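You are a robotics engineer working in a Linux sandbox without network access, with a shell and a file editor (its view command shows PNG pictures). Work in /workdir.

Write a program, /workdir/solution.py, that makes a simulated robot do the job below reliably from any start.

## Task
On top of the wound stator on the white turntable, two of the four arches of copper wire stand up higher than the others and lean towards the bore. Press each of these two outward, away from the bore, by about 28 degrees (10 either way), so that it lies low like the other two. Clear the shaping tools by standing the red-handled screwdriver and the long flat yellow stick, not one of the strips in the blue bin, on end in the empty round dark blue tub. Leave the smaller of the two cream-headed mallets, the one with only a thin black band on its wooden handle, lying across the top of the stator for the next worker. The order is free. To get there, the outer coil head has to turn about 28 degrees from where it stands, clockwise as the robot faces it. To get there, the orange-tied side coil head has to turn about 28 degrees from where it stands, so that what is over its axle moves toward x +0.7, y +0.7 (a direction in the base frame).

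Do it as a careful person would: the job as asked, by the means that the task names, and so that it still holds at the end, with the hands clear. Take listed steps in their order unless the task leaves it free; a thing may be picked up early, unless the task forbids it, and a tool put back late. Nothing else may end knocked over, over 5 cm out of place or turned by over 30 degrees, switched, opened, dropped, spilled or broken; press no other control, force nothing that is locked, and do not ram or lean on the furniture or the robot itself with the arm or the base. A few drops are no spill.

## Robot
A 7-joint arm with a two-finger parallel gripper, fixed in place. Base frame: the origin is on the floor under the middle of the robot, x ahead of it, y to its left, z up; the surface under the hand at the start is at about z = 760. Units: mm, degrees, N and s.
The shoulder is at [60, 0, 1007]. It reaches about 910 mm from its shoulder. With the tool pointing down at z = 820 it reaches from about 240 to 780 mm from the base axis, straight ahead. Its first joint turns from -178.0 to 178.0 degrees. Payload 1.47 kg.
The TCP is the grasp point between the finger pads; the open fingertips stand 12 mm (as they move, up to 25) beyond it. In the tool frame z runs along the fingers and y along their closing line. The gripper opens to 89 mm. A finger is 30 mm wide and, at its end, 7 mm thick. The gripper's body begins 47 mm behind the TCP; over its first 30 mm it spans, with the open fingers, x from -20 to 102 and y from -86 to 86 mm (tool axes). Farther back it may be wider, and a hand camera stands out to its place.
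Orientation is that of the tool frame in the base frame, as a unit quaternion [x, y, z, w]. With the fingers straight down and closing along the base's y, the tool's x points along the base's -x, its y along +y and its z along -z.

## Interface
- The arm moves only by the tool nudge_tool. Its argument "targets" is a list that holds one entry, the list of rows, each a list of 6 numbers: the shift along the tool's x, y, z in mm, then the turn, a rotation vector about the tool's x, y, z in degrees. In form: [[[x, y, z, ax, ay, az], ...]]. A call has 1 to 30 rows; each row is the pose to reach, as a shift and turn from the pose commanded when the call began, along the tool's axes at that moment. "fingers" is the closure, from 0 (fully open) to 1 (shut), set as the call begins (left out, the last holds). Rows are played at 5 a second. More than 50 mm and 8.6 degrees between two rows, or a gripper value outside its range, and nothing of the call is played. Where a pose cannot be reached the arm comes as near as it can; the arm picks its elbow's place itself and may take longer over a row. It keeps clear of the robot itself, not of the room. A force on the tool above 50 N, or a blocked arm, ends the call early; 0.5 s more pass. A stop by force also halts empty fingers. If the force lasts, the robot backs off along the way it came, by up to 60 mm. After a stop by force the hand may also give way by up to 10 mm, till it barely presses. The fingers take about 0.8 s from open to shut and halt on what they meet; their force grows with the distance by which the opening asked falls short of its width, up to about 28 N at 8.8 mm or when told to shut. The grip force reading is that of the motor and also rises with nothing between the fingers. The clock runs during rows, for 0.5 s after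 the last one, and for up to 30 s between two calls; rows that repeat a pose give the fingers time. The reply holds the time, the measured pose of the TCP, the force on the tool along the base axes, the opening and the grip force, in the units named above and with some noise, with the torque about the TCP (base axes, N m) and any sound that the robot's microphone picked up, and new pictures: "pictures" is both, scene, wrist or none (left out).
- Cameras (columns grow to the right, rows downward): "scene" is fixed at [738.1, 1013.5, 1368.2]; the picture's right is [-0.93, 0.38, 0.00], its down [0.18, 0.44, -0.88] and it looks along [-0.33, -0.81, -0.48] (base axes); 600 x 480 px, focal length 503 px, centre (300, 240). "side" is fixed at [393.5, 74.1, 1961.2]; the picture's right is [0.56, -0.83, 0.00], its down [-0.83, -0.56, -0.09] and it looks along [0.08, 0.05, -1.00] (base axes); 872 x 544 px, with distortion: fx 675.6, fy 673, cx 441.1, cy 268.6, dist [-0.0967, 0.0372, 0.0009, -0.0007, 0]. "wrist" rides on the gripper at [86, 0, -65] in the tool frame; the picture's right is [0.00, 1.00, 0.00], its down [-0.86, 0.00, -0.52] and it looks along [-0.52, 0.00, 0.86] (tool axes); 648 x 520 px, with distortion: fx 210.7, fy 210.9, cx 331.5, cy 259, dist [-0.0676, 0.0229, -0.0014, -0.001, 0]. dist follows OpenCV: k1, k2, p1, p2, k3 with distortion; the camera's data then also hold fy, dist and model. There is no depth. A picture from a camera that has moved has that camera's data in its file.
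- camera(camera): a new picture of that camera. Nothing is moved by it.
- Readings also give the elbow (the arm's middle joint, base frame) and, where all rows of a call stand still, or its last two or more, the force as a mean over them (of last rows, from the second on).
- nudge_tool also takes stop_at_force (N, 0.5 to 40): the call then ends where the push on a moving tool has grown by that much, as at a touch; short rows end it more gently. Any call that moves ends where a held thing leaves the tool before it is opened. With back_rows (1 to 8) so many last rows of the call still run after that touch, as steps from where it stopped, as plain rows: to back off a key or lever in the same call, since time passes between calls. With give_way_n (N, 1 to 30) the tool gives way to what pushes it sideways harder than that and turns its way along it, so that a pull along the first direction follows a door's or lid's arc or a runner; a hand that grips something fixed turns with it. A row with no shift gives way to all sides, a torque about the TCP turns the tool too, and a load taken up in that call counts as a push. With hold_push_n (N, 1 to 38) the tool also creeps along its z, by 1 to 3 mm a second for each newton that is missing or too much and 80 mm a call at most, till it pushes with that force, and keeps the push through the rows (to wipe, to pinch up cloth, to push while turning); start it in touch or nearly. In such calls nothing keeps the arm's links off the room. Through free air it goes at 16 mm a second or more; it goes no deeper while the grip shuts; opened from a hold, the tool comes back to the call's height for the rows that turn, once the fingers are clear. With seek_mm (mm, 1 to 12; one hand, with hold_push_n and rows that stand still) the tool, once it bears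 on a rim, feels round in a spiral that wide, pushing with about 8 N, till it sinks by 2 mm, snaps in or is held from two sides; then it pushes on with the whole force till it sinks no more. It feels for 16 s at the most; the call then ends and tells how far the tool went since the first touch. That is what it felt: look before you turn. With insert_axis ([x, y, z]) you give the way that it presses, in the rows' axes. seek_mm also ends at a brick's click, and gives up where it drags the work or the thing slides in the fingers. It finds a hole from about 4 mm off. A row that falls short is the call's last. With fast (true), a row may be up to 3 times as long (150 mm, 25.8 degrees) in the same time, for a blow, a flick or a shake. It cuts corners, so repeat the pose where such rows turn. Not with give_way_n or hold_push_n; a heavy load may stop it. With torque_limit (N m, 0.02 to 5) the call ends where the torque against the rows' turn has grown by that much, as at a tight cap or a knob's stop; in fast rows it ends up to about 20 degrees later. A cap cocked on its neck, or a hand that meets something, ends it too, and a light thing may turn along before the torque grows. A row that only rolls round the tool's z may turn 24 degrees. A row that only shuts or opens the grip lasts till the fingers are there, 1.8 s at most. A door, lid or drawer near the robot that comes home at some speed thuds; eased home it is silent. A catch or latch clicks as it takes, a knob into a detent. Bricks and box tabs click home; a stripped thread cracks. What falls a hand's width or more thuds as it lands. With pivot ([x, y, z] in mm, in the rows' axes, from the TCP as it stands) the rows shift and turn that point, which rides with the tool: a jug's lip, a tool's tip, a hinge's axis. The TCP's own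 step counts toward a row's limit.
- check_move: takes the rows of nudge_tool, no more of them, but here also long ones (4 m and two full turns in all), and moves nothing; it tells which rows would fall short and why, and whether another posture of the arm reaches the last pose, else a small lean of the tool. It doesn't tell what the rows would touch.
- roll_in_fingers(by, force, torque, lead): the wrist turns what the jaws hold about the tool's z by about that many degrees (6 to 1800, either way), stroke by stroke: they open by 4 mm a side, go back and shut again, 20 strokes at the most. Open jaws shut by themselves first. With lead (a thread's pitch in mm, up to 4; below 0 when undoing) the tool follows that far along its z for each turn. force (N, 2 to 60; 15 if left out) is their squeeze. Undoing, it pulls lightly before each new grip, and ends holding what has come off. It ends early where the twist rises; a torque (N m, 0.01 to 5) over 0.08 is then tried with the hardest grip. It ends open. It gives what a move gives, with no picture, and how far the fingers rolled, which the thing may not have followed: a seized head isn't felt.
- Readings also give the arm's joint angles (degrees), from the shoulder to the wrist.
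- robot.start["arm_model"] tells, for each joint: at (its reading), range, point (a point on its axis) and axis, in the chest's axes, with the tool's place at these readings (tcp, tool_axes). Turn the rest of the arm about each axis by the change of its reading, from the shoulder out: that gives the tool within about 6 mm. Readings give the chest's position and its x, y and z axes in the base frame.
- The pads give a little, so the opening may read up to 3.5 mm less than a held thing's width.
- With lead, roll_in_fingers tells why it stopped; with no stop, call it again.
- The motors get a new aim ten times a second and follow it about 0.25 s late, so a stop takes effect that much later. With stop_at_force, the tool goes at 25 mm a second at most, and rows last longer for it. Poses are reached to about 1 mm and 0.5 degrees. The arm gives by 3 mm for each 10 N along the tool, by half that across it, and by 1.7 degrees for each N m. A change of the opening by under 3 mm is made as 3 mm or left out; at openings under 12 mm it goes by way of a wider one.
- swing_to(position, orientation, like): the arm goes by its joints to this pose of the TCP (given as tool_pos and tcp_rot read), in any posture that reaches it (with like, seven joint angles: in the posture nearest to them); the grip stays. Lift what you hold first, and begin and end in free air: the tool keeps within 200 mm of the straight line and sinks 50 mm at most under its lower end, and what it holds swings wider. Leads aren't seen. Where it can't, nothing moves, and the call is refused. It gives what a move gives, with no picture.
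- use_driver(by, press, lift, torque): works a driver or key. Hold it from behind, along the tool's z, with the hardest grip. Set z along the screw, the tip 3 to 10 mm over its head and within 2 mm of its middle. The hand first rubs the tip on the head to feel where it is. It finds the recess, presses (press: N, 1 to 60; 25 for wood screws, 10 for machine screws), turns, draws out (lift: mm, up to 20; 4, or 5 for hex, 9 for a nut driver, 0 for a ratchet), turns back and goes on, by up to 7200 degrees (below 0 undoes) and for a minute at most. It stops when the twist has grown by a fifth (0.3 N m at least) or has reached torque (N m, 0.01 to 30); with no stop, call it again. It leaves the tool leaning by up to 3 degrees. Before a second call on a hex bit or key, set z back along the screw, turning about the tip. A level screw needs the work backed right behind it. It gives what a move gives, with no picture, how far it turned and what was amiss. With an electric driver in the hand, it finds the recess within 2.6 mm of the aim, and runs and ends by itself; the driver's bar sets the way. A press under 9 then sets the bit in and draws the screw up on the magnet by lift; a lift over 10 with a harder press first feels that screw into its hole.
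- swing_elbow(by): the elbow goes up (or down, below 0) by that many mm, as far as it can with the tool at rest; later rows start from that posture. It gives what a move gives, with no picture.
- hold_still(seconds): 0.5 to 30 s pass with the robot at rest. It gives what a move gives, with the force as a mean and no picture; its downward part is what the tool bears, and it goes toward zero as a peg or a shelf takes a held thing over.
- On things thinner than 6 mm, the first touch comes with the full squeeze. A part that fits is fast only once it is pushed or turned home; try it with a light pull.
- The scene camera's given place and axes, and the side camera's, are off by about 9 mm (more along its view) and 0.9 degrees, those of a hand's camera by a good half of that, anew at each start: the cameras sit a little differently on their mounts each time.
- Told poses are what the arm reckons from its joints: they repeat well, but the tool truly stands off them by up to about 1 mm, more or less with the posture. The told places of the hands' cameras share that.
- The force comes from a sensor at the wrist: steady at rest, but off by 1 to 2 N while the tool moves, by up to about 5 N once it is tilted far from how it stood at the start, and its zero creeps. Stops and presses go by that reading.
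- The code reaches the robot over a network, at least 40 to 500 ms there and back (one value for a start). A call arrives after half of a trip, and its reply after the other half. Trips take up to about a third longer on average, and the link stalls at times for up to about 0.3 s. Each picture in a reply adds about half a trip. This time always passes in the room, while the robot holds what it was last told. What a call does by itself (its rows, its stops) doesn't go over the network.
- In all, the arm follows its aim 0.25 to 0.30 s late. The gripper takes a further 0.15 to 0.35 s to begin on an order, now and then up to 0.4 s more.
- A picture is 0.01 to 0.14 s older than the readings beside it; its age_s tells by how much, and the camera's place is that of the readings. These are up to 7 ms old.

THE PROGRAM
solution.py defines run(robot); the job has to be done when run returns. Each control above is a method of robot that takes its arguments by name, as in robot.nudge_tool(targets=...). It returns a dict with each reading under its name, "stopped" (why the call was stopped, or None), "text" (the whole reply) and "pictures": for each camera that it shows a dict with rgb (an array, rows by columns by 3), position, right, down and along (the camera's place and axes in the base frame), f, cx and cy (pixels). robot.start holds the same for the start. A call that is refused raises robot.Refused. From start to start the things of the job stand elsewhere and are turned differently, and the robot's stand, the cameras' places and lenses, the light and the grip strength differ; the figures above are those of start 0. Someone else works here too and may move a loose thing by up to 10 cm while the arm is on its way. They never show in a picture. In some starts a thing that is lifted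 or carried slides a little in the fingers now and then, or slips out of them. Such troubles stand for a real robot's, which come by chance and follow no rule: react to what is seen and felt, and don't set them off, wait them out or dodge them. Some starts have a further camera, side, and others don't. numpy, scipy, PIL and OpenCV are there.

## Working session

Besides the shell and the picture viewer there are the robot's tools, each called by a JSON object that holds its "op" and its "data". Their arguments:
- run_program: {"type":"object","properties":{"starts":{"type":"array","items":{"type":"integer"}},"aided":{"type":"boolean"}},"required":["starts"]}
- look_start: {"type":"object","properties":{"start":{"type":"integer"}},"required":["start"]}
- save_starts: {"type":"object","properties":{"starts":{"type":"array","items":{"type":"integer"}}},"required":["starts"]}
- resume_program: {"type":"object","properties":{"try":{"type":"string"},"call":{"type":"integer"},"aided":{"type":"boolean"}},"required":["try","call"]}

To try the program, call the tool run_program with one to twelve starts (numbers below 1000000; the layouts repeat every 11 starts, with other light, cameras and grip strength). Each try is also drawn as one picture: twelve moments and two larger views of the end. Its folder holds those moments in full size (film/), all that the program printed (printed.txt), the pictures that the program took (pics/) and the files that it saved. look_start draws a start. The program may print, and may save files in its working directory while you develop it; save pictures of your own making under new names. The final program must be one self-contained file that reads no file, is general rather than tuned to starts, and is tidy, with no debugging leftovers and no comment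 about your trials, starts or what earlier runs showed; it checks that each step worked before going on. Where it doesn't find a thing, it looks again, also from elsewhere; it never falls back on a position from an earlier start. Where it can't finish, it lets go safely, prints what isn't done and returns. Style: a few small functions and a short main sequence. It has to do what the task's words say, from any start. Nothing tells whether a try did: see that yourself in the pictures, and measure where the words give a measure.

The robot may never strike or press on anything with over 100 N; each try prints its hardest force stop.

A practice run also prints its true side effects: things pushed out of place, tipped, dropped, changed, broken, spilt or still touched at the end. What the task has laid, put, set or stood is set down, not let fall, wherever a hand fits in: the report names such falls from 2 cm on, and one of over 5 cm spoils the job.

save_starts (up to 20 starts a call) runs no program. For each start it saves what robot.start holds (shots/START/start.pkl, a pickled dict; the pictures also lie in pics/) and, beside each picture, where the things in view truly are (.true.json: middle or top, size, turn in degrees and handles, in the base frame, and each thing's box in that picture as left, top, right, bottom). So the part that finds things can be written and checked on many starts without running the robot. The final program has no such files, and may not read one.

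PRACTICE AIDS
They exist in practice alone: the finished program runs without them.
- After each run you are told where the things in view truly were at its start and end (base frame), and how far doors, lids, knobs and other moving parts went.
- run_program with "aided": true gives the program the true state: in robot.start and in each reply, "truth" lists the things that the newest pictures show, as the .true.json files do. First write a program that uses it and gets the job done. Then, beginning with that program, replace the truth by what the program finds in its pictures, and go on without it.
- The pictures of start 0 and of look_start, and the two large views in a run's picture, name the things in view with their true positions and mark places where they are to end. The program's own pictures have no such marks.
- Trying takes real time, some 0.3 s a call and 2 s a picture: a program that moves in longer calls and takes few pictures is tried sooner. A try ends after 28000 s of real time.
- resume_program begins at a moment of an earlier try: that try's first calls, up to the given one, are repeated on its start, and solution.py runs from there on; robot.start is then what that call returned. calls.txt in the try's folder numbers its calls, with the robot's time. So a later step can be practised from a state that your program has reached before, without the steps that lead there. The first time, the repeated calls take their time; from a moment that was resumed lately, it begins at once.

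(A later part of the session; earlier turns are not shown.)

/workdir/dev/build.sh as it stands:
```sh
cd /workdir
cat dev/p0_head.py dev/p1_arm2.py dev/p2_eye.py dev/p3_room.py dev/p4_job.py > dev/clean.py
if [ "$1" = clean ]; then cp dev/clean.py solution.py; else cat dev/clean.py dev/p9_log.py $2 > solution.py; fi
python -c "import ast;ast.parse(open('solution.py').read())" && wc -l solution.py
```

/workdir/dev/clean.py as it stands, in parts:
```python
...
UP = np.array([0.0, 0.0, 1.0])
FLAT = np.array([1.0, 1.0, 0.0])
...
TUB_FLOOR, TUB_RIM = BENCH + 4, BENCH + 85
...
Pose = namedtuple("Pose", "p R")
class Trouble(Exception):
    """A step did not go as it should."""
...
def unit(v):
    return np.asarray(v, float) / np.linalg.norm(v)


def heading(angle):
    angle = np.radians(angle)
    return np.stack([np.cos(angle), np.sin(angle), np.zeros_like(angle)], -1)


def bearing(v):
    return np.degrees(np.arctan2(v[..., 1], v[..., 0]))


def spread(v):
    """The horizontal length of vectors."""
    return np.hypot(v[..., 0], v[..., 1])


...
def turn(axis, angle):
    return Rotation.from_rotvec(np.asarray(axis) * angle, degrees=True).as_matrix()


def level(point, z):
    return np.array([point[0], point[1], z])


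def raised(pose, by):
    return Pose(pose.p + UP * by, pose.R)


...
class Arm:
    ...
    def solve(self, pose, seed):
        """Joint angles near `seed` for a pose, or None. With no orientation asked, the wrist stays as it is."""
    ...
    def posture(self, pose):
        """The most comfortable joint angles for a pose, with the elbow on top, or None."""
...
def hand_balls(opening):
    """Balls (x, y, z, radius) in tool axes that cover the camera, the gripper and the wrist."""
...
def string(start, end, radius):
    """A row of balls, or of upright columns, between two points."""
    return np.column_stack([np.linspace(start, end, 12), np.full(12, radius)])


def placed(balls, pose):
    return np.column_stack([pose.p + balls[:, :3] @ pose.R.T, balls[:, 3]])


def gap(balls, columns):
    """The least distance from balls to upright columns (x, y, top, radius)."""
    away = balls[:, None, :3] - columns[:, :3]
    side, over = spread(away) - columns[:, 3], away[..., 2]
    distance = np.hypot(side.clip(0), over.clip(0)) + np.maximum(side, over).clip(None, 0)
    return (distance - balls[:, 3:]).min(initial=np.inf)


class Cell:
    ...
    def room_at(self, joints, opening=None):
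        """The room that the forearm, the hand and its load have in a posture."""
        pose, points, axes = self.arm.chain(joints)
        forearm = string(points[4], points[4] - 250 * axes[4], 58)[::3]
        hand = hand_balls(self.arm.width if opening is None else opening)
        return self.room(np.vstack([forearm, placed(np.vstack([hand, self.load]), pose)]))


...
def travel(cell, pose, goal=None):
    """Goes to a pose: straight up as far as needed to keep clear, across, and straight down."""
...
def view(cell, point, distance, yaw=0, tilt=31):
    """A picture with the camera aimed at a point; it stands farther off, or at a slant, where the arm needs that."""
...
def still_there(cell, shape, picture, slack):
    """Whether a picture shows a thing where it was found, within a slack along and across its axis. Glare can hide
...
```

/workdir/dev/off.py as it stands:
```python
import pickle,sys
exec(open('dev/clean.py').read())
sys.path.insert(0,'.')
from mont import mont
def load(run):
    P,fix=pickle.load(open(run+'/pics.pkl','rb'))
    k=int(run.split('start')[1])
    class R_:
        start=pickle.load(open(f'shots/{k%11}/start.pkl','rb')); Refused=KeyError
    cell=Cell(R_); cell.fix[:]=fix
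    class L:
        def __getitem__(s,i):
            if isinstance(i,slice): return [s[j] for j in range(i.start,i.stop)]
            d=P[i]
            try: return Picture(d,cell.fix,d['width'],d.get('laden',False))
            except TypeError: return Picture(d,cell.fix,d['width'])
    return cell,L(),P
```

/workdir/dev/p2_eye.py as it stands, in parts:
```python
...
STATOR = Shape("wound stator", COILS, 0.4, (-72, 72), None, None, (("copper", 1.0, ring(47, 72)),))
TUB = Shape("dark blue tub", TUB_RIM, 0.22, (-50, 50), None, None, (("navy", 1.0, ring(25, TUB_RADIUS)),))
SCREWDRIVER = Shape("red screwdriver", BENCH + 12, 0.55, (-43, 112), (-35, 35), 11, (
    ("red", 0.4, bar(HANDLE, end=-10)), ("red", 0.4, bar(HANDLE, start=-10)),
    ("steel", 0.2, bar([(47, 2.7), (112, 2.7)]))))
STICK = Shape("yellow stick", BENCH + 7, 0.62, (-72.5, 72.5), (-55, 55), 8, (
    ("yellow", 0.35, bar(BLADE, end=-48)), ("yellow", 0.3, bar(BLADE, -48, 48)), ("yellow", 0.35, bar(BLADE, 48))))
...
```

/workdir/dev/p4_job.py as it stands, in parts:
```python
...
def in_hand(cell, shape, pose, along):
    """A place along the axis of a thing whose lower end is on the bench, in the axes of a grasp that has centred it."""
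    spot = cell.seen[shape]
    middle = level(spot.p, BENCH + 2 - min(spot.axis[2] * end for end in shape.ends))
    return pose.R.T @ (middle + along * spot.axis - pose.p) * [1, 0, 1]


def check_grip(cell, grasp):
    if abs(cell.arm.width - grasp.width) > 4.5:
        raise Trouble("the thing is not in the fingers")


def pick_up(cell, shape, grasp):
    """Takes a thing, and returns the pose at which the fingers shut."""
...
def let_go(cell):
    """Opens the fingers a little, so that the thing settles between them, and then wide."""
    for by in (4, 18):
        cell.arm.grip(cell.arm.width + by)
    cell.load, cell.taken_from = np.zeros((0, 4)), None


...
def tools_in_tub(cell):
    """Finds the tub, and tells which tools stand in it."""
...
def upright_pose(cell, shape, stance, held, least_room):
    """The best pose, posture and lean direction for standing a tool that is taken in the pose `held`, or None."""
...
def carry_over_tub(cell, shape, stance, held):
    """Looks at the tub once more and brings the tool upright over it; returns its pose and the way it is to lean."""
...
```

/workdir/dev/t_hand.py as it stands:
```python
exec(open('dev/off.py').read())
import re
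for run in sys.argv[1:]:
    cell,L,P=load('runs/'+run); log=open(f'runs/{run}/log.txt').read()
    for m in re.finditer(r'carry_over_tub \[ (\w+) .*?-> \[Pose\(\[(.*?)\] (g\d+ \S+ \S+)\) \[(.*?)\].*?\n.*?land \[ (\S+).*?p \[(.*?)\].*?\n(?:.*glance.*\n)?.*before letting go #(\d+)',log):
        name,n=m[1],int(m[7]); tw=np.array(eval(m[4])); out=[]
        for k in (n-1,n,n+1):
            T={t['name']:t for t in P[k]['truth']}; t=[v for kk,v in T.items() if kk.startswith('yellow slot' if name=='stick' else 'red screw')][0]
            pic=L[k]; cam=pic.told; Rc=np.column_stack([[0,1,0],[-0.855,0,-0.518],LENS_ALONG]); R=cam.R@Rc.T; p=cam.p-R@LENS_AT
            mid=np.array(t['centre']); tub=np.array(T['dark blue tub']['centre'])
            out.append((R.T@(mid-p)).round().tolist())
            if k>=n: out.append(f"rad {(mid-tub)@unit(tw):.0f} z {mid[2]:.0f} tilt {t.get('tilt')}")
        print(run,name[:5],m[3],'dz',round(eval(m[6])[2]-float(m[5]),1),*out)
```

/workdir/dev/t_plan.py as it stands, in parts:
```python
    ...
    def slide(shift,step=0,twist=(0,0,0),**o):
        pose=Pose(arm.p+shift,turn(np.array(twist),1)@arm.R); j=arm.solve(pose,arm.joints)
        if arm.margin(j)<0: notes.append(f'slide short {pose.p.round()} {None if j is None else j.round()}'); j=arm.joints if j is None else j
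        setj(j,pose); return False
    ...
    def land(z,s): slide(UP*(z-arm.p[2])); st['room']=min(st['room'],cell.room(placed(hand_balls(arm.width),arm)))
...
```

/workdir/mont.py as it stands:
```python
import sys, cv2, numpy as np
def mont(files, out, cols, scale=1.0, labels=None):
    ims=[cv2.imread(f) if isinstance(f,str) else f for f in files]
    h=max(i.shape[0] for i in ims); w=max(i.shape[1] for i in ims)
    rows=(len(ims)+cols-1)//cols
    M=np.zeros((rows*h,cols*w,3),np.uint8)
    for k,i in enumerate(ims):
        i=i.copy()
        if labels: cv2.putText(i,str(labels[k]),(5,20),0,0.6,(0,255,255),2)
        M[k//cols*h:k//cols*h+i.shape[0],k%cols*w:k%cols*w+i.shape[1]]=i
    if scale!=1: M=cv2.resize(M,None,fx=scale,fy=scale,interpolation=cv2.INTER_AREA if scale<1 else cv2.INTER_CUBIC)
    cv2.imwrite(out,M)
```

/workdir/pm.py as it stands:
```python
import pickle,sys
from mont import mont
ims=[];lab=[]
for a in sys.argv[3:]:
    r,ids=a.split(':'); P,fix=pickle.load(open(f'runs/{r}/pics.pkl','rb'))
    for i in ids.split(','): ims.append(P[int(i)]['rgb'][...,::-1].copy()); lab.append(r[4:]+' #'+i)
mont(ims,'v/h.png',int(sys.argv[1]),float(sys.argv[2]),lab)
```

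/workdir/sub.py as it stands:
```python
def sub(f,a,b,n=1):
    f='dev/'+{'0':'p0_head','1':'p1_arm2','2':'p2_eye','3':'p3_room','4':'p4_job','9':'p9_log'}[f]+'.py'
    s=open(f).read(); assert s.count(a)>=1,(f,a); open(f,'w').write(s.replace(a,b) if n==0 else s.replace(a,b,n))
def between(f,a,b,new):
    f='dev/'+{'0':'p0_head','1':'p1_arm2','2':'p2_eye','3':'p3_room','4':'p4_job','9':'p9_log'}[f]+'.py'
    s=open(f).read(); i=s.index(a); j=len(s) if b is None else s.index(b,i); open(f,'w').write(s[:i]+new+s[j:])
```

```bash
cd /workdir; sed -n 126,140p dev/p2_eye.py; python - <<'E'
from sub import *
between('4','# A stance:','def standing','''# A stance: where along its axis a tool is taken, how wide it is there, where its foot is, how far from the tub's
# middle the foot is set, how it is then leant toward the rim, and the turns about its own axis in which it may stand.
# The screwdriver stands on its handle in the middle, where it keeps the stick's foot from sliding across the tub.
Stance = namedtuple("Stance", "along width foot offset lean spins")
STANCES = {
    SCREWDRIVER: [Stance(68, 6, -43, 0, 0, (0,))],
    STICK: [Stance(-40, 18.5, 72.5, 33, 8, (0, 180)), Stance(38, 17, -72.5, 33, 8, (0, 180))],
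}


''')
between('4','def upright_pose','def plan_standing','''def upright_pose(cell, shape, stance, held, least_room):
    """The best pose, posture above it and tilting axis for standing a tool taken in the pose `held`, or None."""
    arm, tub = cell.arm, cell.seen[TUB].p
    foot = in_hand(cell, shape, held, stance.foot)
    axis = unit(in_hand(cell, shape, held, stance.along) - foot)
    erect = np.array([np.cross([0, 1, 0], axis), [0, 1, 0], axis])
    others = np.vstack([np.zeros((0, 4))] + [cell.known[other] for other in STANCES if other in cell.known])
    hand, body, options = hand_balls(stance.width + 22), string(foot, foot + 140 * axis, shape.girth), []
    for angle, spin in itertools.product(range(0, 360, 15), stance.spins):
        place, hinge = level(tub + stance.offset * heading(angle), TUB_FLOOR), heading(angle + 90)
        pose, leant = (Pose(place - R @ foot, R) for R in (
            turn(hinge, lean) @ turn(UP, angle + spin) @ erect for lean in (0, stance.lean)))
        room = min(cell.room(np.vstack([placed(hand, pose), placed(hand, leant)])), gap(placed(body, pose), others))
        if room > least_room and spread(pose.p - 250 * pose.R[:, 2]) < 620:
            options.append((min(room, 10) + 3 * pose.R[:, 2] @ unit(tub * FLAT), pose, leant, hinge))
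    for _, pose, leant, hinge in sorted(options, key=lambda option: -option[0]):
        joints = arm.posture(leant)
        path = [joints] if joints is None else [joints, arm.solve(pose, joints), arm.solve(raised(pose, 110), joints)]
        if min(map(arm.margin, path)) > 10 + least_room and np.abs(path[2] - path[1]).max() < 35:
            if len(cell.load) or min(cell.room_at(low, stance.width + 22) for low in path[:2]) > least_room:
                return pose, path[2], hinge
    return None


''')
between('4','def carry_over_tub','def stand_tool','''def carry_over_tub(cell, shape, stance, held):
    """Looks at the tub once more and brings the tool upright over it; returns its pose and the axis to lean about."""
    tub = cell.seen[TUB].p
    aside = heading(bearing(tub) + 90)
    aside *= np.sign(aside @ (tub - cell.seen[STATOR].p))
    if not still_there(cell, TUB, view(cell, tub + 90 * aside, 260), 6):
        tools_in_tub(cell)
    plan = upright_pose(cell, shape, stance, held, -2)
    if plan is None:
        raise Trouble("the tub cannot be reached")
    pose, joints, hinge = plan
    travel(cell, raised(pose, 110), joints)
    return pose, hinge


''')
between('4','    pose, toward = carry_over_tub','    if shape not in tools_in_tub','''    held = pick_up(cell, shape, grasp)
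    pose, hinge = carry_over_tub(cell, shape, stance, held)
    check_grip(cell, grasp)
    arm.land(pose.p[2], 12)
    arm.slide(UP * 1.5, twist=stance.lean * hinge, pivot=in_hand(cell, shape, held, stance.foot).tolist())
    let_go(cell)
    arm.slide(turn(hinge, stance.lean) @ UP * 75 - 15 * arm.R[:, 2])
''')
E
sh dev/build.sh; OMP_NUM_THREADS=1 timeout 550 python dev/t_plan.py 0 2>&1 | tail -40 | cut -c1-220
```

```text
HANDLE = (-43, 8), (-39, 11.5), (-15, 12), (18, 11), (30, 8.5), (39, 9.5), (43, 7)
BLADE = (-72.5, 3), (-65, 9.5), (50, 8.3), (62, 5.5), (72.5, 0.5)
STATOR = Shape("wound stator", COILS, 0.4, (-72, 72), None, None, (("copper", 1.0, ring(47, 72)),))
TUB = Shape("dark blue tub", TUB_RIM, 0.22, (-50, 50), None, None, (("navy", 1.0, ring(25, TUB_RADIUS)),))
SCREWDRIVER = Shape("red screwdriver", BENCH + 12, 0.55, (-43, 112), (-35, 35), 11, (
    ("red", 0.4, bar(HANDLE, end=-10)), ("red", 0.4, bar(HANDLE, start=-10)),
    ("steel", 0.2, bar([(47, 2.7), (112, 2.7)]))))
STICK = Shape("yellow stick", BENCH + 7, 0.62, (-72.5, 72.5), (-55, 55), 8, (
    ("yellow", 0.35, bar(BLADE, end=-48)), ("yellow", 0.3, bar(BLADE, -48, 48)), ("yellow", 0.35, bar(BLADE, 48))))
MALLET = Shape("small mallet", BENCH + 18, 0.55, (-145, 145), None, 26, (
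    ("cream", 0.4, bar([(-145, 24), (-139, 30), (-113, 30), (-107, 24)])),
    ("wood", 0.3, bar([(-105, 9.5), (-30, 12.5), (50, 15.3)], end=40)),
    ("wood", 0.3, bar([(0, 15.3), (145, 14.8)], 40))))

1055 solution.py
0/0 j2 -40 z 1220 moves 115 room -0 cpu 6 ['red g74 cam1 r26', 'yel g103 cam1 r19']
1/0 j2 -49 z 1220 moves 107 room -0 cpu 6 ['red g84 cam-1 r19', 'yel g103 cam1 r19']
2/0 j2 -49 z 1220 moves 105 room -0 cpu 5 ['red g94 cam1 r15', 'yel g103 cam1 r19']
3/0 j2 -46 z 1220 moves 130 room -0 cpu 7 ['put down', '!the hand has no room to take the red screwdriver to the tub', 'red g94 cam1 r15', 'yel g103 cam1 r19']
4/0 j2 -42 z 1220 moves 113 room 2 cpu 6 ['red g94 cam1 r15', 'yel g103 cam1 r19']
5/0 j2 -49 z 1220 moves 109 room -0 cpu 7 ['red g64 cam1 r32', 'yel g103 cam1 r19']
6/0 j2 -43 z 1220 moves 107 room -0 cpu 6 ['red g94 cam1 r15', 'yel g103 cam1 r19']
7/0 j2 -43 z 1220 moves 103 room -0 cpu 6 ['red g94 cam1 r15', 'yel g103 cam1 r19']
8/0 j2 -48 z 1220 moves 107 room -0 cpu 5 ['red g94 cam1 r15', 'yel g93 cam1 r25']
9/0 j2 -35 z 1223 moves 112 room -0 cpu 5 ['red g94 cam1 r15', 'yel g103 cam1 r19']
10/0 j2 -40 z 1220 moves 123 room -0 cpu 5 ['red g84 cam1 r20', 'yel g103 cam1 r19']
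```

```bash
cd /workdir; grep -h "plan_standing \[ stick" runs/02[24]*/log.txt | cut -d'>' -f2 | cut -c1-50 | sort | uniq -c | sort -rn | head; cat dev/x1.py; sed -i 's/^for run in/for run in/' dev/t_hand.py; grep -n "carry_over_tub" runs/024_start22/log.txt | cut -c1-250
```

```text
     33  None 
      3  [foot72.5 Grasp((-40, -1, np.float64(0.0)) [49, 4
      2  [foot72.5 Grasp((-40, -1, np.float64(0.0)) [46, 5
      1  [foot72.5 Grasp((-40, 1, np.float64(30.0)) [45, 2
      1  [foot72.5 Grasp((-40, 1, np.float64(30.0)) [-5, 3
      1  [foot72.5 Grasp((-40, 1, np.float64(20.0)) [47, 2
      1  [foot72.5 Grasp((-40, 1, np.float64(20.0)) [46, 2
      1  [foot72.5 Grasp((-40, 1, np.float64(20.0)) [39, 4
      1  [foot72.5 Grasp((-40, 1, np.float64(20.0)) [-26, 
      1  [foot72.5 Grasp((-40, 1, np.float64(10.0)) [48, 3

def run(robot):
    arm = Arm(robot)
    T = {}
    def look():
        arm.play(np.zeros((1, 3)), pictures="wrist")
        for t in arm.reply["truth"]: T[t["name"]] = t
        s, tub = T["yellow slot stick"], T["dark blue tub"]
        d = np.array(s["centre"]) - tub["centre"]
        return d @ toward, s["tilt"] - 90, np.array(s["centre"]), f"rad {d @ toward:.1f} side {d @ np.cross(UP, toward):.1f} tilt {s['tilt'] - 90} yaw {s['yaw']:.0f} tub {tub['centre'][:2]} {tub['tilt']}"
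    toward = -unit(arm.R[:, 2] * FLAT)
    arm.land(arm.p[2] - 110, 12)
    for offset, top in TRIALS:
        lean = np.degrees(np.arctan((top - offset) / 81))
        arm.slide(UP * 3)
        rad, tilt, mid, _ = look()
        foot = mid - 72.5 * (turn(np.cross(UP, toward), tilt) @ UP)
        now = rad - 72.5 * np.sin(np.radians(tilt))
        R = turn(np.cross(UP, toward), lean - tilt)
        p = foot + R @ (arm.p - foot) + (offset - now) * toward
        arm.slide(p - arm.p, 3, np.cross(UP, toward) * (lean - tilt))
        arm.touch(arm.p[2] - 8, arm.p[2] - 3, step=1.0)
        a = look()[3]
        arm.grip(arm.width + 4)
        arm.grip(arm.width + 18)
        rad, tilt, mid, b = look()
        print(offset, top, a, "=>", b)
        if tilt > 35: return
        arm.grip(0)
20:199.3 carry_over_tub [ screwdriver foot-43 Pose([427, 446, 788] g0 az46 camz0.0)] -> [Pose([438, 334, 874] g94 az-0 camz1.0) [0.0, 1.0, 0.0]] | p [437.7, 322.8, 983.7] F [-0.3, 0.3, -0.8] w 6.5
51:318.7 carry_over_tub [ stick foot72.5 Pose([539, 439, 790] g20 az95 camz0.3)] -> [Pose([388, 290, 878] g84 az15 camz-1.0) [-1.0, -0.3, 0.0]] | p [397.7, 292.9, 987.8] F [-0.7, 0.2, -0.1] w 18.7
```

{"op": "run_program", "data": {"starts": [22,25,27,29], "aided": true}}

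```text
start 22: the program ran to its end; ended at 421 s after 224 calls; force stops 0; side effects: none; picture: runs/025_start22/film.png
truly, at the start (base frame, mm): outer coil head middle [551.0, 68.0, 971.0], turned to -28.0 degrees (shut -30.0, open 14.0); orange-tied side coil head middle [544.0, 124.0, 973.0], turned to -28.0 degrees (shut -30.0, open 14.0); red screwdriver middle [394.0, 444.0, 769.0], turned 2.0 degrees; dark blue tub middle [462.0, 310.0, 803.0], turned 91.0 degrees; yellow slot stick middle [536.0, 487.0, 769.0], turned -85.0 degrees; small nylon mallet middle [571.0, -104.0, 774.0], turned -154.0 degrees; wound stator middle [518.0, 98.0, 872.0], turned -135.0 degrees
truly, at the end (base frame, mm): outer coil head middle [564.0, 67.0, 962.0], turned to -0.5 degrees (shut -30.0, open 14.0); orange-tied side coil head middle [547.0, 136.0, 965.0], turned to -3.1 degrees (shut -30.0, open 14.0); red screwdriver middle [462.0, 310.0, 841.0], turned 99.0 degrees; dark blue tub middle [462.0, 310.0, 803.0], turned 91.0 degrees; yellow slot stick middle [425.0, 300.0, 832.0], turned -169.0 degrees; small nylon mallet middle [529.0, 78.0, 981.0], turned -69.0 degrees; wound stator middle [518.0, 97.0, 872.0], turned -127.0 degrees; untied side coil head middle [493.0, 64.0, 964.0], turned to -0.3 degrees (shut -30.0, open 14.0); inner coil head middle [485.0, 127.0, 964.0], turned to -0.2 degrees (shut -30.0, open 36.0); turntable middle [520.0, 100.0, 776.0], turned to 8.0 degrees (shut 0.0, open 360.0); turntable base middle [520.0, 100.0, 765.0], turned -90.0 degrees; insulation paper strip middle [482.0, -99.0, 760.0], its own corners [[426.0, -84.0, 760.0], [424.0, -92.0, 760.0], [538.0, -115.0, 760.0], [540.0, -106.0, 760.0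]], 100% lying open; insulation paper strip middle [697.0, 66.0, 760.0], its own corners [[702.0, 121.0, 760.0], [685.0, 12.0, 760.0], [691.0, 11.0, 760.0], [709.0, 120.0, 760.0]], 100% lying open; thread offcut middle [340.0, 77.0, 761.0]
truly, parts that move: outer coil head turns from -30 (shut) to 14 (open) degrees: -28 at the start, -28 to -0.5 on the way, -0.5 at the end; orange-tied side coil head turns from -30 (shut) to 14 (open) degrees: -28 at the start, -28 to -3.1 on the way, -3.1 at the end; inner coil head turns from -30 (shut) to 36 (open) degrees: -0 at the start, -0.2 to -0 on the way, -0.2 at the end; untied side coil head turns from -30 (shut) to 14 (open) degrees: -0 at the start, -0.3 to -0 on the way, -0.3 at the end; turntable turns from 0 (shut) to 360 (open) degrees: 0 at the start, -2 to 8.5 on the way, 8 at the end; long-nose pliers handle turns from 0 (shut) to 32 (open) degrees: 0 at the start, 0 to 0 on the way, 0 at the end; cradle roller turns from 0 (shut) to 360 (open) degrees: -0 at the start, -0 to -0 on the way, -0 at the end; tongs arm turns from 0 (shut) to 17 (open) degrees: -0 at the start, -0 to -0 on the way, -0 at the end

start 25: the program ran to its end; ended at 481 s after 247 calls; force stops 0; side effects: none; picture: runs/025_start25/film.png
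truly, at the start (base frame, mm): outer coil head middle [509.0, -271.0, 971.0], turned to -28.0 degrees (shut -30.0, open 14.0); orange-tied side coil head middle [543.0, -226.0, 973.0], turned to -28.0 degrees (shut -30.0, open 14.0); red screwdriver middle [576.0, 37.0, 769.0], turned -119.0 degrees; dark blue tub middle [629.0, -49.0, 803.0], turned -135.0 degrees; yellow slot stick middle [794.0, 37.0, 769.0], turned -130.0 degrees; small nylon mallet middle [401.0, -407.0, 774.0], turned 161.0 degrees; wound stator middle [506.0, -226.0, 872.0], turned -180.0 degrees; untied side coil head middle [464.0, -226.0, 964.0], turned to -0.0 degrees (shut -30.0, open 14.0); inner coil head middle [509.0, -181.0, 964.0], turned to -0.0 degrees (shut -30.0, open 36.0); insulation paper strip middle [342.0, -340.0, 760.0], its own corners [[313.0, -290.0, 760.0], [306.0, -295.0, 760.0], [370.0, -391.0, 760.0], [378.0, -386.0, 760.0]], 100% lying open
truly, at the end (base frame, mm): outer coil head middle [508.0, -281.0, 962.0], turned to -0.9 degrees (shut -30.0, open 14.0); orange-tied side coil head middle [554.0, -227.0, 965.0], turned to -4.0 degrees (shut -30.0, open 14.0); red screwdriver middle [630.0, -50.0, 841.0], turned -76.0 degrees; dark blue tub middle [629.0, -49.0, 803.0], turned -135.0 degrees; yellow slot stick middle [608.0, -13.0, 836.0], turned 121.0 degrees; small nylon mallet middle [493.0, -244.0, 982.0], turned -135.0 degrees; wound stator middle [506.0, -226.0, 872.0], turned 179.0 degrees; untied side coil head middle [464.0, -225.0, 964.0], turned to -0.3 degrees (shut -30.0, open 14.0); inner coil head middle [510.0, -182.0, 964.0], turned to -0.2 degrees (shut -30.0, open 36.0); turntable middle [509.0, -226.0, 776.0], turned to -1.4 degrees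 (shut 0.0, open 360.0); turntable base middle [509.0, -226.0, 765.0], turned -135.0 degrees; insulation paper strip middle [342.0, -340.0, 760.0], its own corners [[313.0, -290.0, 760.0], [306.0, -295.0, 760.0], [370.0, -391.0, 760.0], [378.0, -386.0, 760.0]], 100% lying open; insulation paper strip middle [610.0, -375.0, 760.0], its own corners [[653.0, -340.0, 760.0], [563.0, -405.0, 760.0], [567.0, -410.0, 760.0], [657.0, -346.0, 760.0]], 100% lying open; thread offcut middle [365.0, -115.0, 761.0]
truly, parts that move: outer coil head turns from -30 (shut) to 14 (open) degrees: -28 at the start, -28 to -0.9 on the way, -0.9 at the end; orange-tied side coil head turns from -30 (shut) to 14 (open) degrees: -28 at the start, -28 to -4 on the way, -4 at the end; untied side coil head turns from -30 (shut) to 14 (open) degrees: -0 at the start, -0.3 to -0 on the way, -0.3 at the end; inner coil head turns from -30 (shut) to 36 (open) degrees: -0 at the start, -0.2 to -0 on the way, -0.2 at the end; turntable turns from 0 (shut) to 360 (open) degrees: 0 at the start, -4.9 to 2.7 on the way, -1.4 at the end; cradle roller turns from 0 (shut) to 360 (open) degrees: -0 at the start, -0 to -0 on the way, -0 at the end; tongs arm turns from 0 (shut) to 17 (open) degrees: -0 at the start, -0 to -0 on the way, -0 at the end; cradle roller turns from 0 (shut) to 360 (open) degrees: -0 at the start, -0 to -0 on the way, -0 at the end

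start 27: the program ran to its end; ended at 455 s after 208 calls; force stops 0; side effects: none; picture: runs/025_start27/film.png
truly, at the start (base frame, mm): outer coil head middle [501.0, 118.0, 971.0], turned to -28.0 degrees (shut -30.0, open 14.0); orange-tied side coil head middle [494.0, 174.0, 973.0], turned to -28.0 degrees (shut -30.0, open 14.0); red screwdriver middle [326.0, 371.0, 769.0], turned -96.0 degrees; dark blue tub middle [423.0, 348.0, 803.0], turned -18.0 degrees; yellow slot stick middle [486.0, 537.0, 769.0], turned -85.0 degrees; small nylon mallet middle [521.0, -54.0, 774.0], turned -154.0 degrees; wound stator middle [468.0, 148.0, 872.0], turned -135.0 degrees; untied side coil head middle [438.0, 118.0, 964.0], turned to -0.0 degrees (shut -30.0, open 14.0); inner coil head middle [438.0, 182.0, 964.0], turned to -0.0 degrees (shut -30.0, open 36.0); turntable middle [470.0, 150.0, 776.0], turned to 0.0 degrees (shut 0.0, open 360.0); turntable base middle [470.0, 150.0, 765.0], turned -90.0 degrees; thread offcut middle [290.0, 127.0, 761.0]; insulation paper strip middle [432.0, -49.0, 760.0], its own corners [[376.0, -33.0, 760.0], [375.0, -42.0, 760.0], [488.0, -65.0, 760.0], [490.0, -56.0, 760.0]], 100% lying open
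truly, at the end (base frame, mm): outer coil head middle [510.0, 112.0, 961.0], turned to 0.8 degrees (shut -30.0, open 14.0); orange-tied side coil head middle [502.0, 183.0, 964.0], turned to -0.5 degrees (shut -30.0, open 14.0); red screwdriver middle [422.0, 347.0, 841.0], turned 0.0 degrees; dark blue tub middle [423.0, 348.0, 803.0], turned -18.0 degrees; yellow slot stick middle [382.0, 359.0, 836.0], turned 165.0 degrees; small nylon mallet middle [473.0, 126.0, 981.0], turned -87.0 degrees; wound stator middle [468.0, 148.0, 872.0], turned -134.0 degrees; untied side coil head middle [439.0, 117.0, 964.0], turned to -0.3 degrees (shut -30.0, open 14.0); inner coil head middle [438.0, 181.0, 964.0], turned to -0.2 degrees (shut -30.0, open 36.0); turntable middle [470.0, 150.0, 776.0], turned to 1.0 degrees (shut 0.0, open 360.0); turntable base middle [470.0, 150.0, 765.0], turned -90.0 degrees; insulation paper strip middle [647.0, 116.0, 760.0], its own corners [[652.0, 171.0, 760.0], [635.0, 62.0, 760.0], [641.0, 61.0, 760.0], [659.0, 170.0, 760.0]], 100% lying open; nylon shaping mandrel middle [726.0, 283.0, 832.0], turned -90.0 degrees; insulation paper strip middle [432.0, -49.0, 760.0], its own corners [[376.0, -33.0, 760.0], [375.0, -42.0, 760.0], [488.0, -65.0, 760.0], [490.0, -56.0, 760.0]], 100% lying open
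truly, parts that move: outer coil head turns from -30 (shut) to 14 (open) degrees: -28 at the start, -28 to 0.8 on the way, 0.8 at the end; orange-tied side coil head turns from -30 (shut) to 14 (open) degrees: -28 at the start, -28 to -0.5 on the way, -0.5 at the end; untied side coil head turns from -30 (shut) to 14 (open) degrees: -0 at the start, -0.3 to -0 on the way, -0.3 at the end; inner coil head turns from -30 (shut) to 36 (open) degrees: -0 at the start, -0.2 to -0 on the way, -0.2 at the end; turntable turns from 0 (shut) to 360 (open) degrees: 0 at the start, -2.3 to 4.5 on the way, 1 at the end; cradle roller turns from 0 (shut) to 360 (open) degrees: -0 at the start, -0 to -0 on the way, -0 at the end; cradle roller turns from 0 (shut) to 360 (open) degrees: -0 at the start, -0 to -0 on the way, -0 at the end; cradle roller turns from 0 (shut) to 360 (open) degrees: -0 at the start, -0 to -0 on the way, -0 at the end

start 29: the program ran to its end; ended at 372 s after 204 calls; force stops 0; side effects: none; picture: runs/025_start29/film.png
truly, at the start (base frame, mm): outer coil head middle [451.0, 68.0, 971.0], turned to -28.0 degrees (shut -30.0, open 14.0); orange-tied side coil head middle [444.0, 124.0, 973.0], turned to -28.0 degrees (shut -30.0, open 14.0); red screwdriver middle [245.0, 263.0, 769.0], turned -69.0 degrees; dark blue tub middle [362.0, 326.0, 803.0], turned -11.0 degrees; yellow slot stick middle [436.0, 488.0, 769.0], turned -85.0 degrees; small nylon mallet middle [471.0, -104.0, 774.0], turned -154.0 degrees; wound stator middle [418.0, 98.0, 872.0], turned -135.0 degrees; inner coil head middle [388.0, 132.0, 964.0], turned to -0.0 degrees (shut -30.0, open 36.0); untied side coil head middle [388.0, 68.0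, 964.0], turned to -0.0 degrees (shut -30.0, open 14.0); orange tie scrap middle [322.0, 478.0, 760.0], its own corners [[317.0, 493.0, 760.0], [317.0, 478.0, 760.0], [327.0, 462.0, 760.0], [326.0, 493.0, 760.0]], 100% lying open; flat file middle [399.0, 501.0, 767.0], turned -7.0 degrees; cradle roller middle [539.0, 437.0, 792.0], turned to -0.0 degrees (shut 0.0, open 360.0); paper offcut middle [500.0, 386.0, 760.0], its own corners [[497.0, 398.0, 760.0], [495.0, 375.0, 760.0], [503.0, 374.0, 760.0], [505.0, 397.0, 760.0]], 100% lying open; tongs arm middle [371.0, 606.0, 800.0], turned to -0.0 degrees (shut 0.0, open 17.0); bent paper strip middle [522.0, 279.0, 760.0], its own corners [[501.0, 296.0, 760.0], [519.0, 239.0, 760.0], [527.0, 242.0, 760.0], [548.0, 302.0, 760.0]], 100% lying open
truly, at the end (base frame, mm): outer coil head middle [461.0, 64.0, 962.0], turned to -0.6 degrees (shut -30.0, open 14.0); orange-tied side coil head middle [450.0, 134.0, 964.0], turned to -0.0 degrees (shut -30.0, open 14.0); red screwdriver middle [364.0, 326.0, 841.0], turned -66.0 degrees; dark blue tub middle [362.0, 327.0, 803.0], turned -10.0 degrees; yellow slot stick middle [321.0, 337.0, 835.0], turned 164.0 degrees; small nylon mallet middle [424.0, 77.0, 981.0], turned -85.0 degrees; wound stator middle [418.0, 98.0, 872.0], turned -131.0 degrees; untied side coil head middle [390.0, 66.0, 964.0], turned to -0.2 degrees (shut -30.0, open 14.0); inner coil head middle [387.0, 130.0, 964.0], turned to -0.1 degrees (shut -30.0, open 36.0); turntable middle [420.0, 100.0, 776.0], turned to 3.5 degrees (shut 0.0, open 360.0); turntable base middle [420.0, 100.0, 765.0], turned -90.0 degrees; nylon shaping mandrel middle [676.0, 233.0, 832.0], turned -90.0 degrees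; insulation paper strip middle [597.0, 66.0, 760.0], its own corners [[602.0, 121.0, 760.0], [585.0, 12.0, 760.0], [591.0, 11.0, 760.0], [609.0, 120.0, 760.0]], 100% lying open; insulation paper strip middle [382.0, -99.0, 760.0], its own corners [[326.0, -83.0, 760.0], [325.0, -92.0, 760.0], [438.0, -115.0, 760.0], [440.0, -106.0, 760.0]], 100% lying open
truly, parts that move: outer coil head turns from -30 (shut) to 14 (open) degrees: -28 at the start, -28 to -0.6 on the way, -0.6 at the end; orange-tied side coil head turns from -30 (shut) to 14 (open) degrees: -28 at the start, -28 to -0 on the way, -0 at the end; inner coil head turns from -30 (shut) to 36 (open) degrees: -0 at the start, -0.1 to -0 on the way, -0.1 at the end; untied side coil head turns from -30 (shut) to 14 (open) degrees: -0 at the start, -0.2 to -0 on the way, -0.2 at the end; cradle roller turns from 0 (shut) to 360 (open) degrees: -0 at the start, -0 to -0 on the way, -0 at the end; tongs arm turns from 0 (shut) to 17 (open) degrees: -0 at the start, -0 to -0 on the way, -0 at the end; turntable turns from 0 (shut) to 360 (open) degrees: 0 at the start, -0.5 to 4.7 on the way, 3.5 at the end; cradle roller turns from 0 (shut) to 360 (open) degrees: -0 at the start, -0 to -0 on the way, -0 at the end
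```

```bash
cd /workdir; sed -i 's/tw=np.array(eval(m\[4\]))/tw=np.cross(eval(m[4]),UP)/' dev/t_hand.py; python dev/t_hand.py 025_start22 025_start25 025_start27 025_start29; python pm.py 3 0.9 025_start22:40,41,43; grep -n "land\|letting" runs/025_start22/log.txt | cut -c1-200
```

```text
025_start22 screw g84 az-0 camz1.0 dz -0.8 [-32.0, -0.0, 26.0] [-32.0, -1.0, 25.0] rad 2 z 843 tilt 92 [-34.0, 0.0, 27.0] rad 0 z 841 tilt 90
025_start22 stick g76 az15 camz-1.0 dz -1.8 [37.0, -0.0, 37.0] [36.0, 1.0, 36.0] rad 42 z 837 tilt 100 [41.0, -0.0, 42.0] rad 38 z 832 tilt 111
025_start25 screw g95 az-45 camz1.0 dz 0.3 [-33.0, 0.0, 17.0] [-33.0, -0.0, 17.0] rad 1 z 843 tilt 92 [-35.0, -0.0, 20.0] rad -1 z 841 tilt 90
025_start25 stick g97 az-60 camz1.0 dz 0.6 [-41.0, -0.0, 17.0] [-41.0, -0.0, 17.0] rad 41 z 837 tilt 99 [-42.0, -1.0, 15.0] rad 42 z 836 tilt 98
025_start27 screw g64 az30 camz-0.9 dz 0.2 [29.0, -0.0, 41.0] [28.0, 0.0, 41.0] rad -3 z 843 tilt 91 [30.0, 1.0, 44.0] rad -1 z 841 tilt 90
025_start27 stick g96 az-15 camz1.0 dz -0.6 [-39.0, -0.0, 16.0] [-40.0, -1.0, 16.0] rad 42 z 837 tilt 97 [-41.0, -1.0, 16.0] rad 42 z 836 tilt 97
025_start29 screw g92 az-15 camz1.0 dz -0.6 [-34.0, 0.0, 20.0] [-35.0, -0.0, 19.0] rad 2 z 843 tilt 94 [-37.0, 0.0, 24.0] rad -3 z 841 tilt 90
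025_start29 stick g85 az-15 camz1.0 dz -0.5 [-41.0, 0.0, 25.0] [-41.0, 0.0, 26.0] rad 43 z 837 tilt 98 [-43.0, 1.0, 26.0] rad 42 z 835 tilt 100
17:180.6 land [ 787.2 4] -> None | p [430.2, 445.6, 787.5] F [-0.3, -0.7, 0.4] w 27.9
21:217.5 land [ 876.8 12] -> None | p [438.0, 309.8, 876.0] F [-0.3, 0.6, 0.6] w 6.5
22:219.6   before letting go #20 [73.5, 47.1, -5.0, 131.9, 70.2, -80.1, 0.3] room 19
24:225.0   after letting go #21
37:284.0 land [ 788.6 4] -> None | p [539.4, 439.3, 787.9] F [-0.7, -0.7, 0.6] w 40.8
41:313.2 land [ 882.4 12] -> None | p [404.5, 294.2, 880.6] F [-0.7, 0.3, 0.7] w 18.7
42:315.5   before letting go #33 [54.2, 6.0, 9.8, 160.6, -129.2, 75.9, -11.1] room 19
44:320.9   after letting go #34
55:379.8 land [ 787.6 4] -> None | p [597.8, -90.7, 786.0] F [-0.6, 0.0, 0.6] w 46.2
59:400.4 land [ 995.5 18] -> None | p [518.6, 106.8, 994.6] F [-0.9, -0.6, 0.3] w 25.2
60:401.3   before letting go #46 [1.7, 0.5, 7.4, 111.7, 9.4, 69.8, 74.9] room -5
62:406.6   after letting go #47
```

View /workdir/v/h.png

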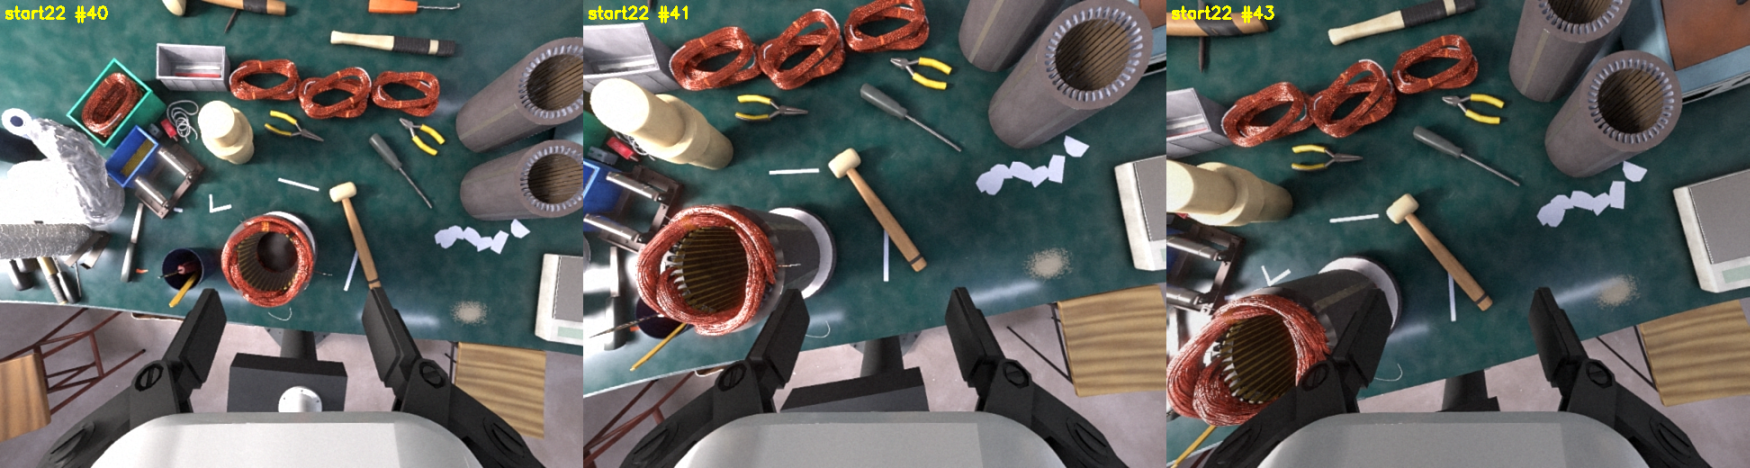

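```bash
cd /workdir; python - <<'E'
from sub import *
sub('4',"Stance(68, 6, -43, 0, 0, (0,))","Stance(68, 6, -43, 0, -2, (0,))")
sub('4',"[Stance(-40, 18.5, 72.5, 33, 8, (0, 180)), Stance(38, 17, -72.5, 33, 8, (0, 180))]","[Stance(-40, 18.5, 72.5, 35, 7, (0, 180)), Stance(38, 17, -72.5, 34, 7, (0, 180))]")
sub('4',"""    erect = np.array([np.cross([0, 1, 0], axis), [0, 1, 0], axis])
""","""    across = np.array([0, np.sign(axis[0]), 0])
    erect = np.array([np.cross(across, axis), across, axis])
""")
sub('4',"arm.slide(UP * 1.5, twist","arm.slide(UP, twist")
sub('4',"""# The screwdriver stands on its handle in the middle, where it keeps the stick's foot from sliding across the tub.
""","""# The screwdriver stands on its handle in the middle, where it keeps the stick's foot from sliding across the tub;
# its lean only makes up for the handle's sag in the fingers.
""")
E
sh dev/build.sh; OMP_NUM_THREADS=1 timeout 550 python dev/t_plan.py 0 2>&1 | tail -40 | cut -c1-220
```

```text
1057 solution.py
0/0 j2 -40 z 1220 moves 115 room -0 cpu 4 ['red g72 cam1 r25', 'yel g102 cam1 r20']
1/0 j2 -49 z 1220 moves 107 room -0 cpu 8 ['red g82 cam-1 r20', 'yel g102 cam1 r20']
2/0 j2 -49 z 1220 moves 105 room -0 cpu 4 ['red g92 cam1 r15', 'yel g102 cam1 r20']
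3/0 j2 -46 z 1220 moves 130 room -0 cpu 8 ['put down', '!the hand has no room to take the red screwdriver to the tub', 'red g92 cam1 r15', 'yel g102 cam1 r20']
4/0 j2 -42 z 1220 moves 113 room 2 cpu 7 ['red g92 cam1 r15', 'yel g102 cam1 r20']
5/0 j2 -49 z 1220 moves 109 room -0 cpu 7 ['red g62 cam1 r32', 'yel g102 cam1 r20']
6/0 j2 -43 z 1220 moves 107 room -0 cpu 7 ['red g92 cam1 r15', 'yel g102 cam1 r20']
7/0 j2 -43 z 1220 moves 103 room -0 cpu 6 ['red g92 cam1 r15', 'yel g102 cam1 r20']
8/0 j2 -48 z 1220 moves 107 room -0 cpu 7 ['red g92 cam1 r15', 'yel g92 cam1 r25']
9/0 j2 -35 z 1223 moves 112 room -0 cpu 5 ['red g92 cam1 r15', 'yel g102 cam1 r20']
10/0 j2 -40 z 1220 moves 123 room -0 cpu 6 ['red g82 cam1 r20', 'yel g102 cam1 r20']
```

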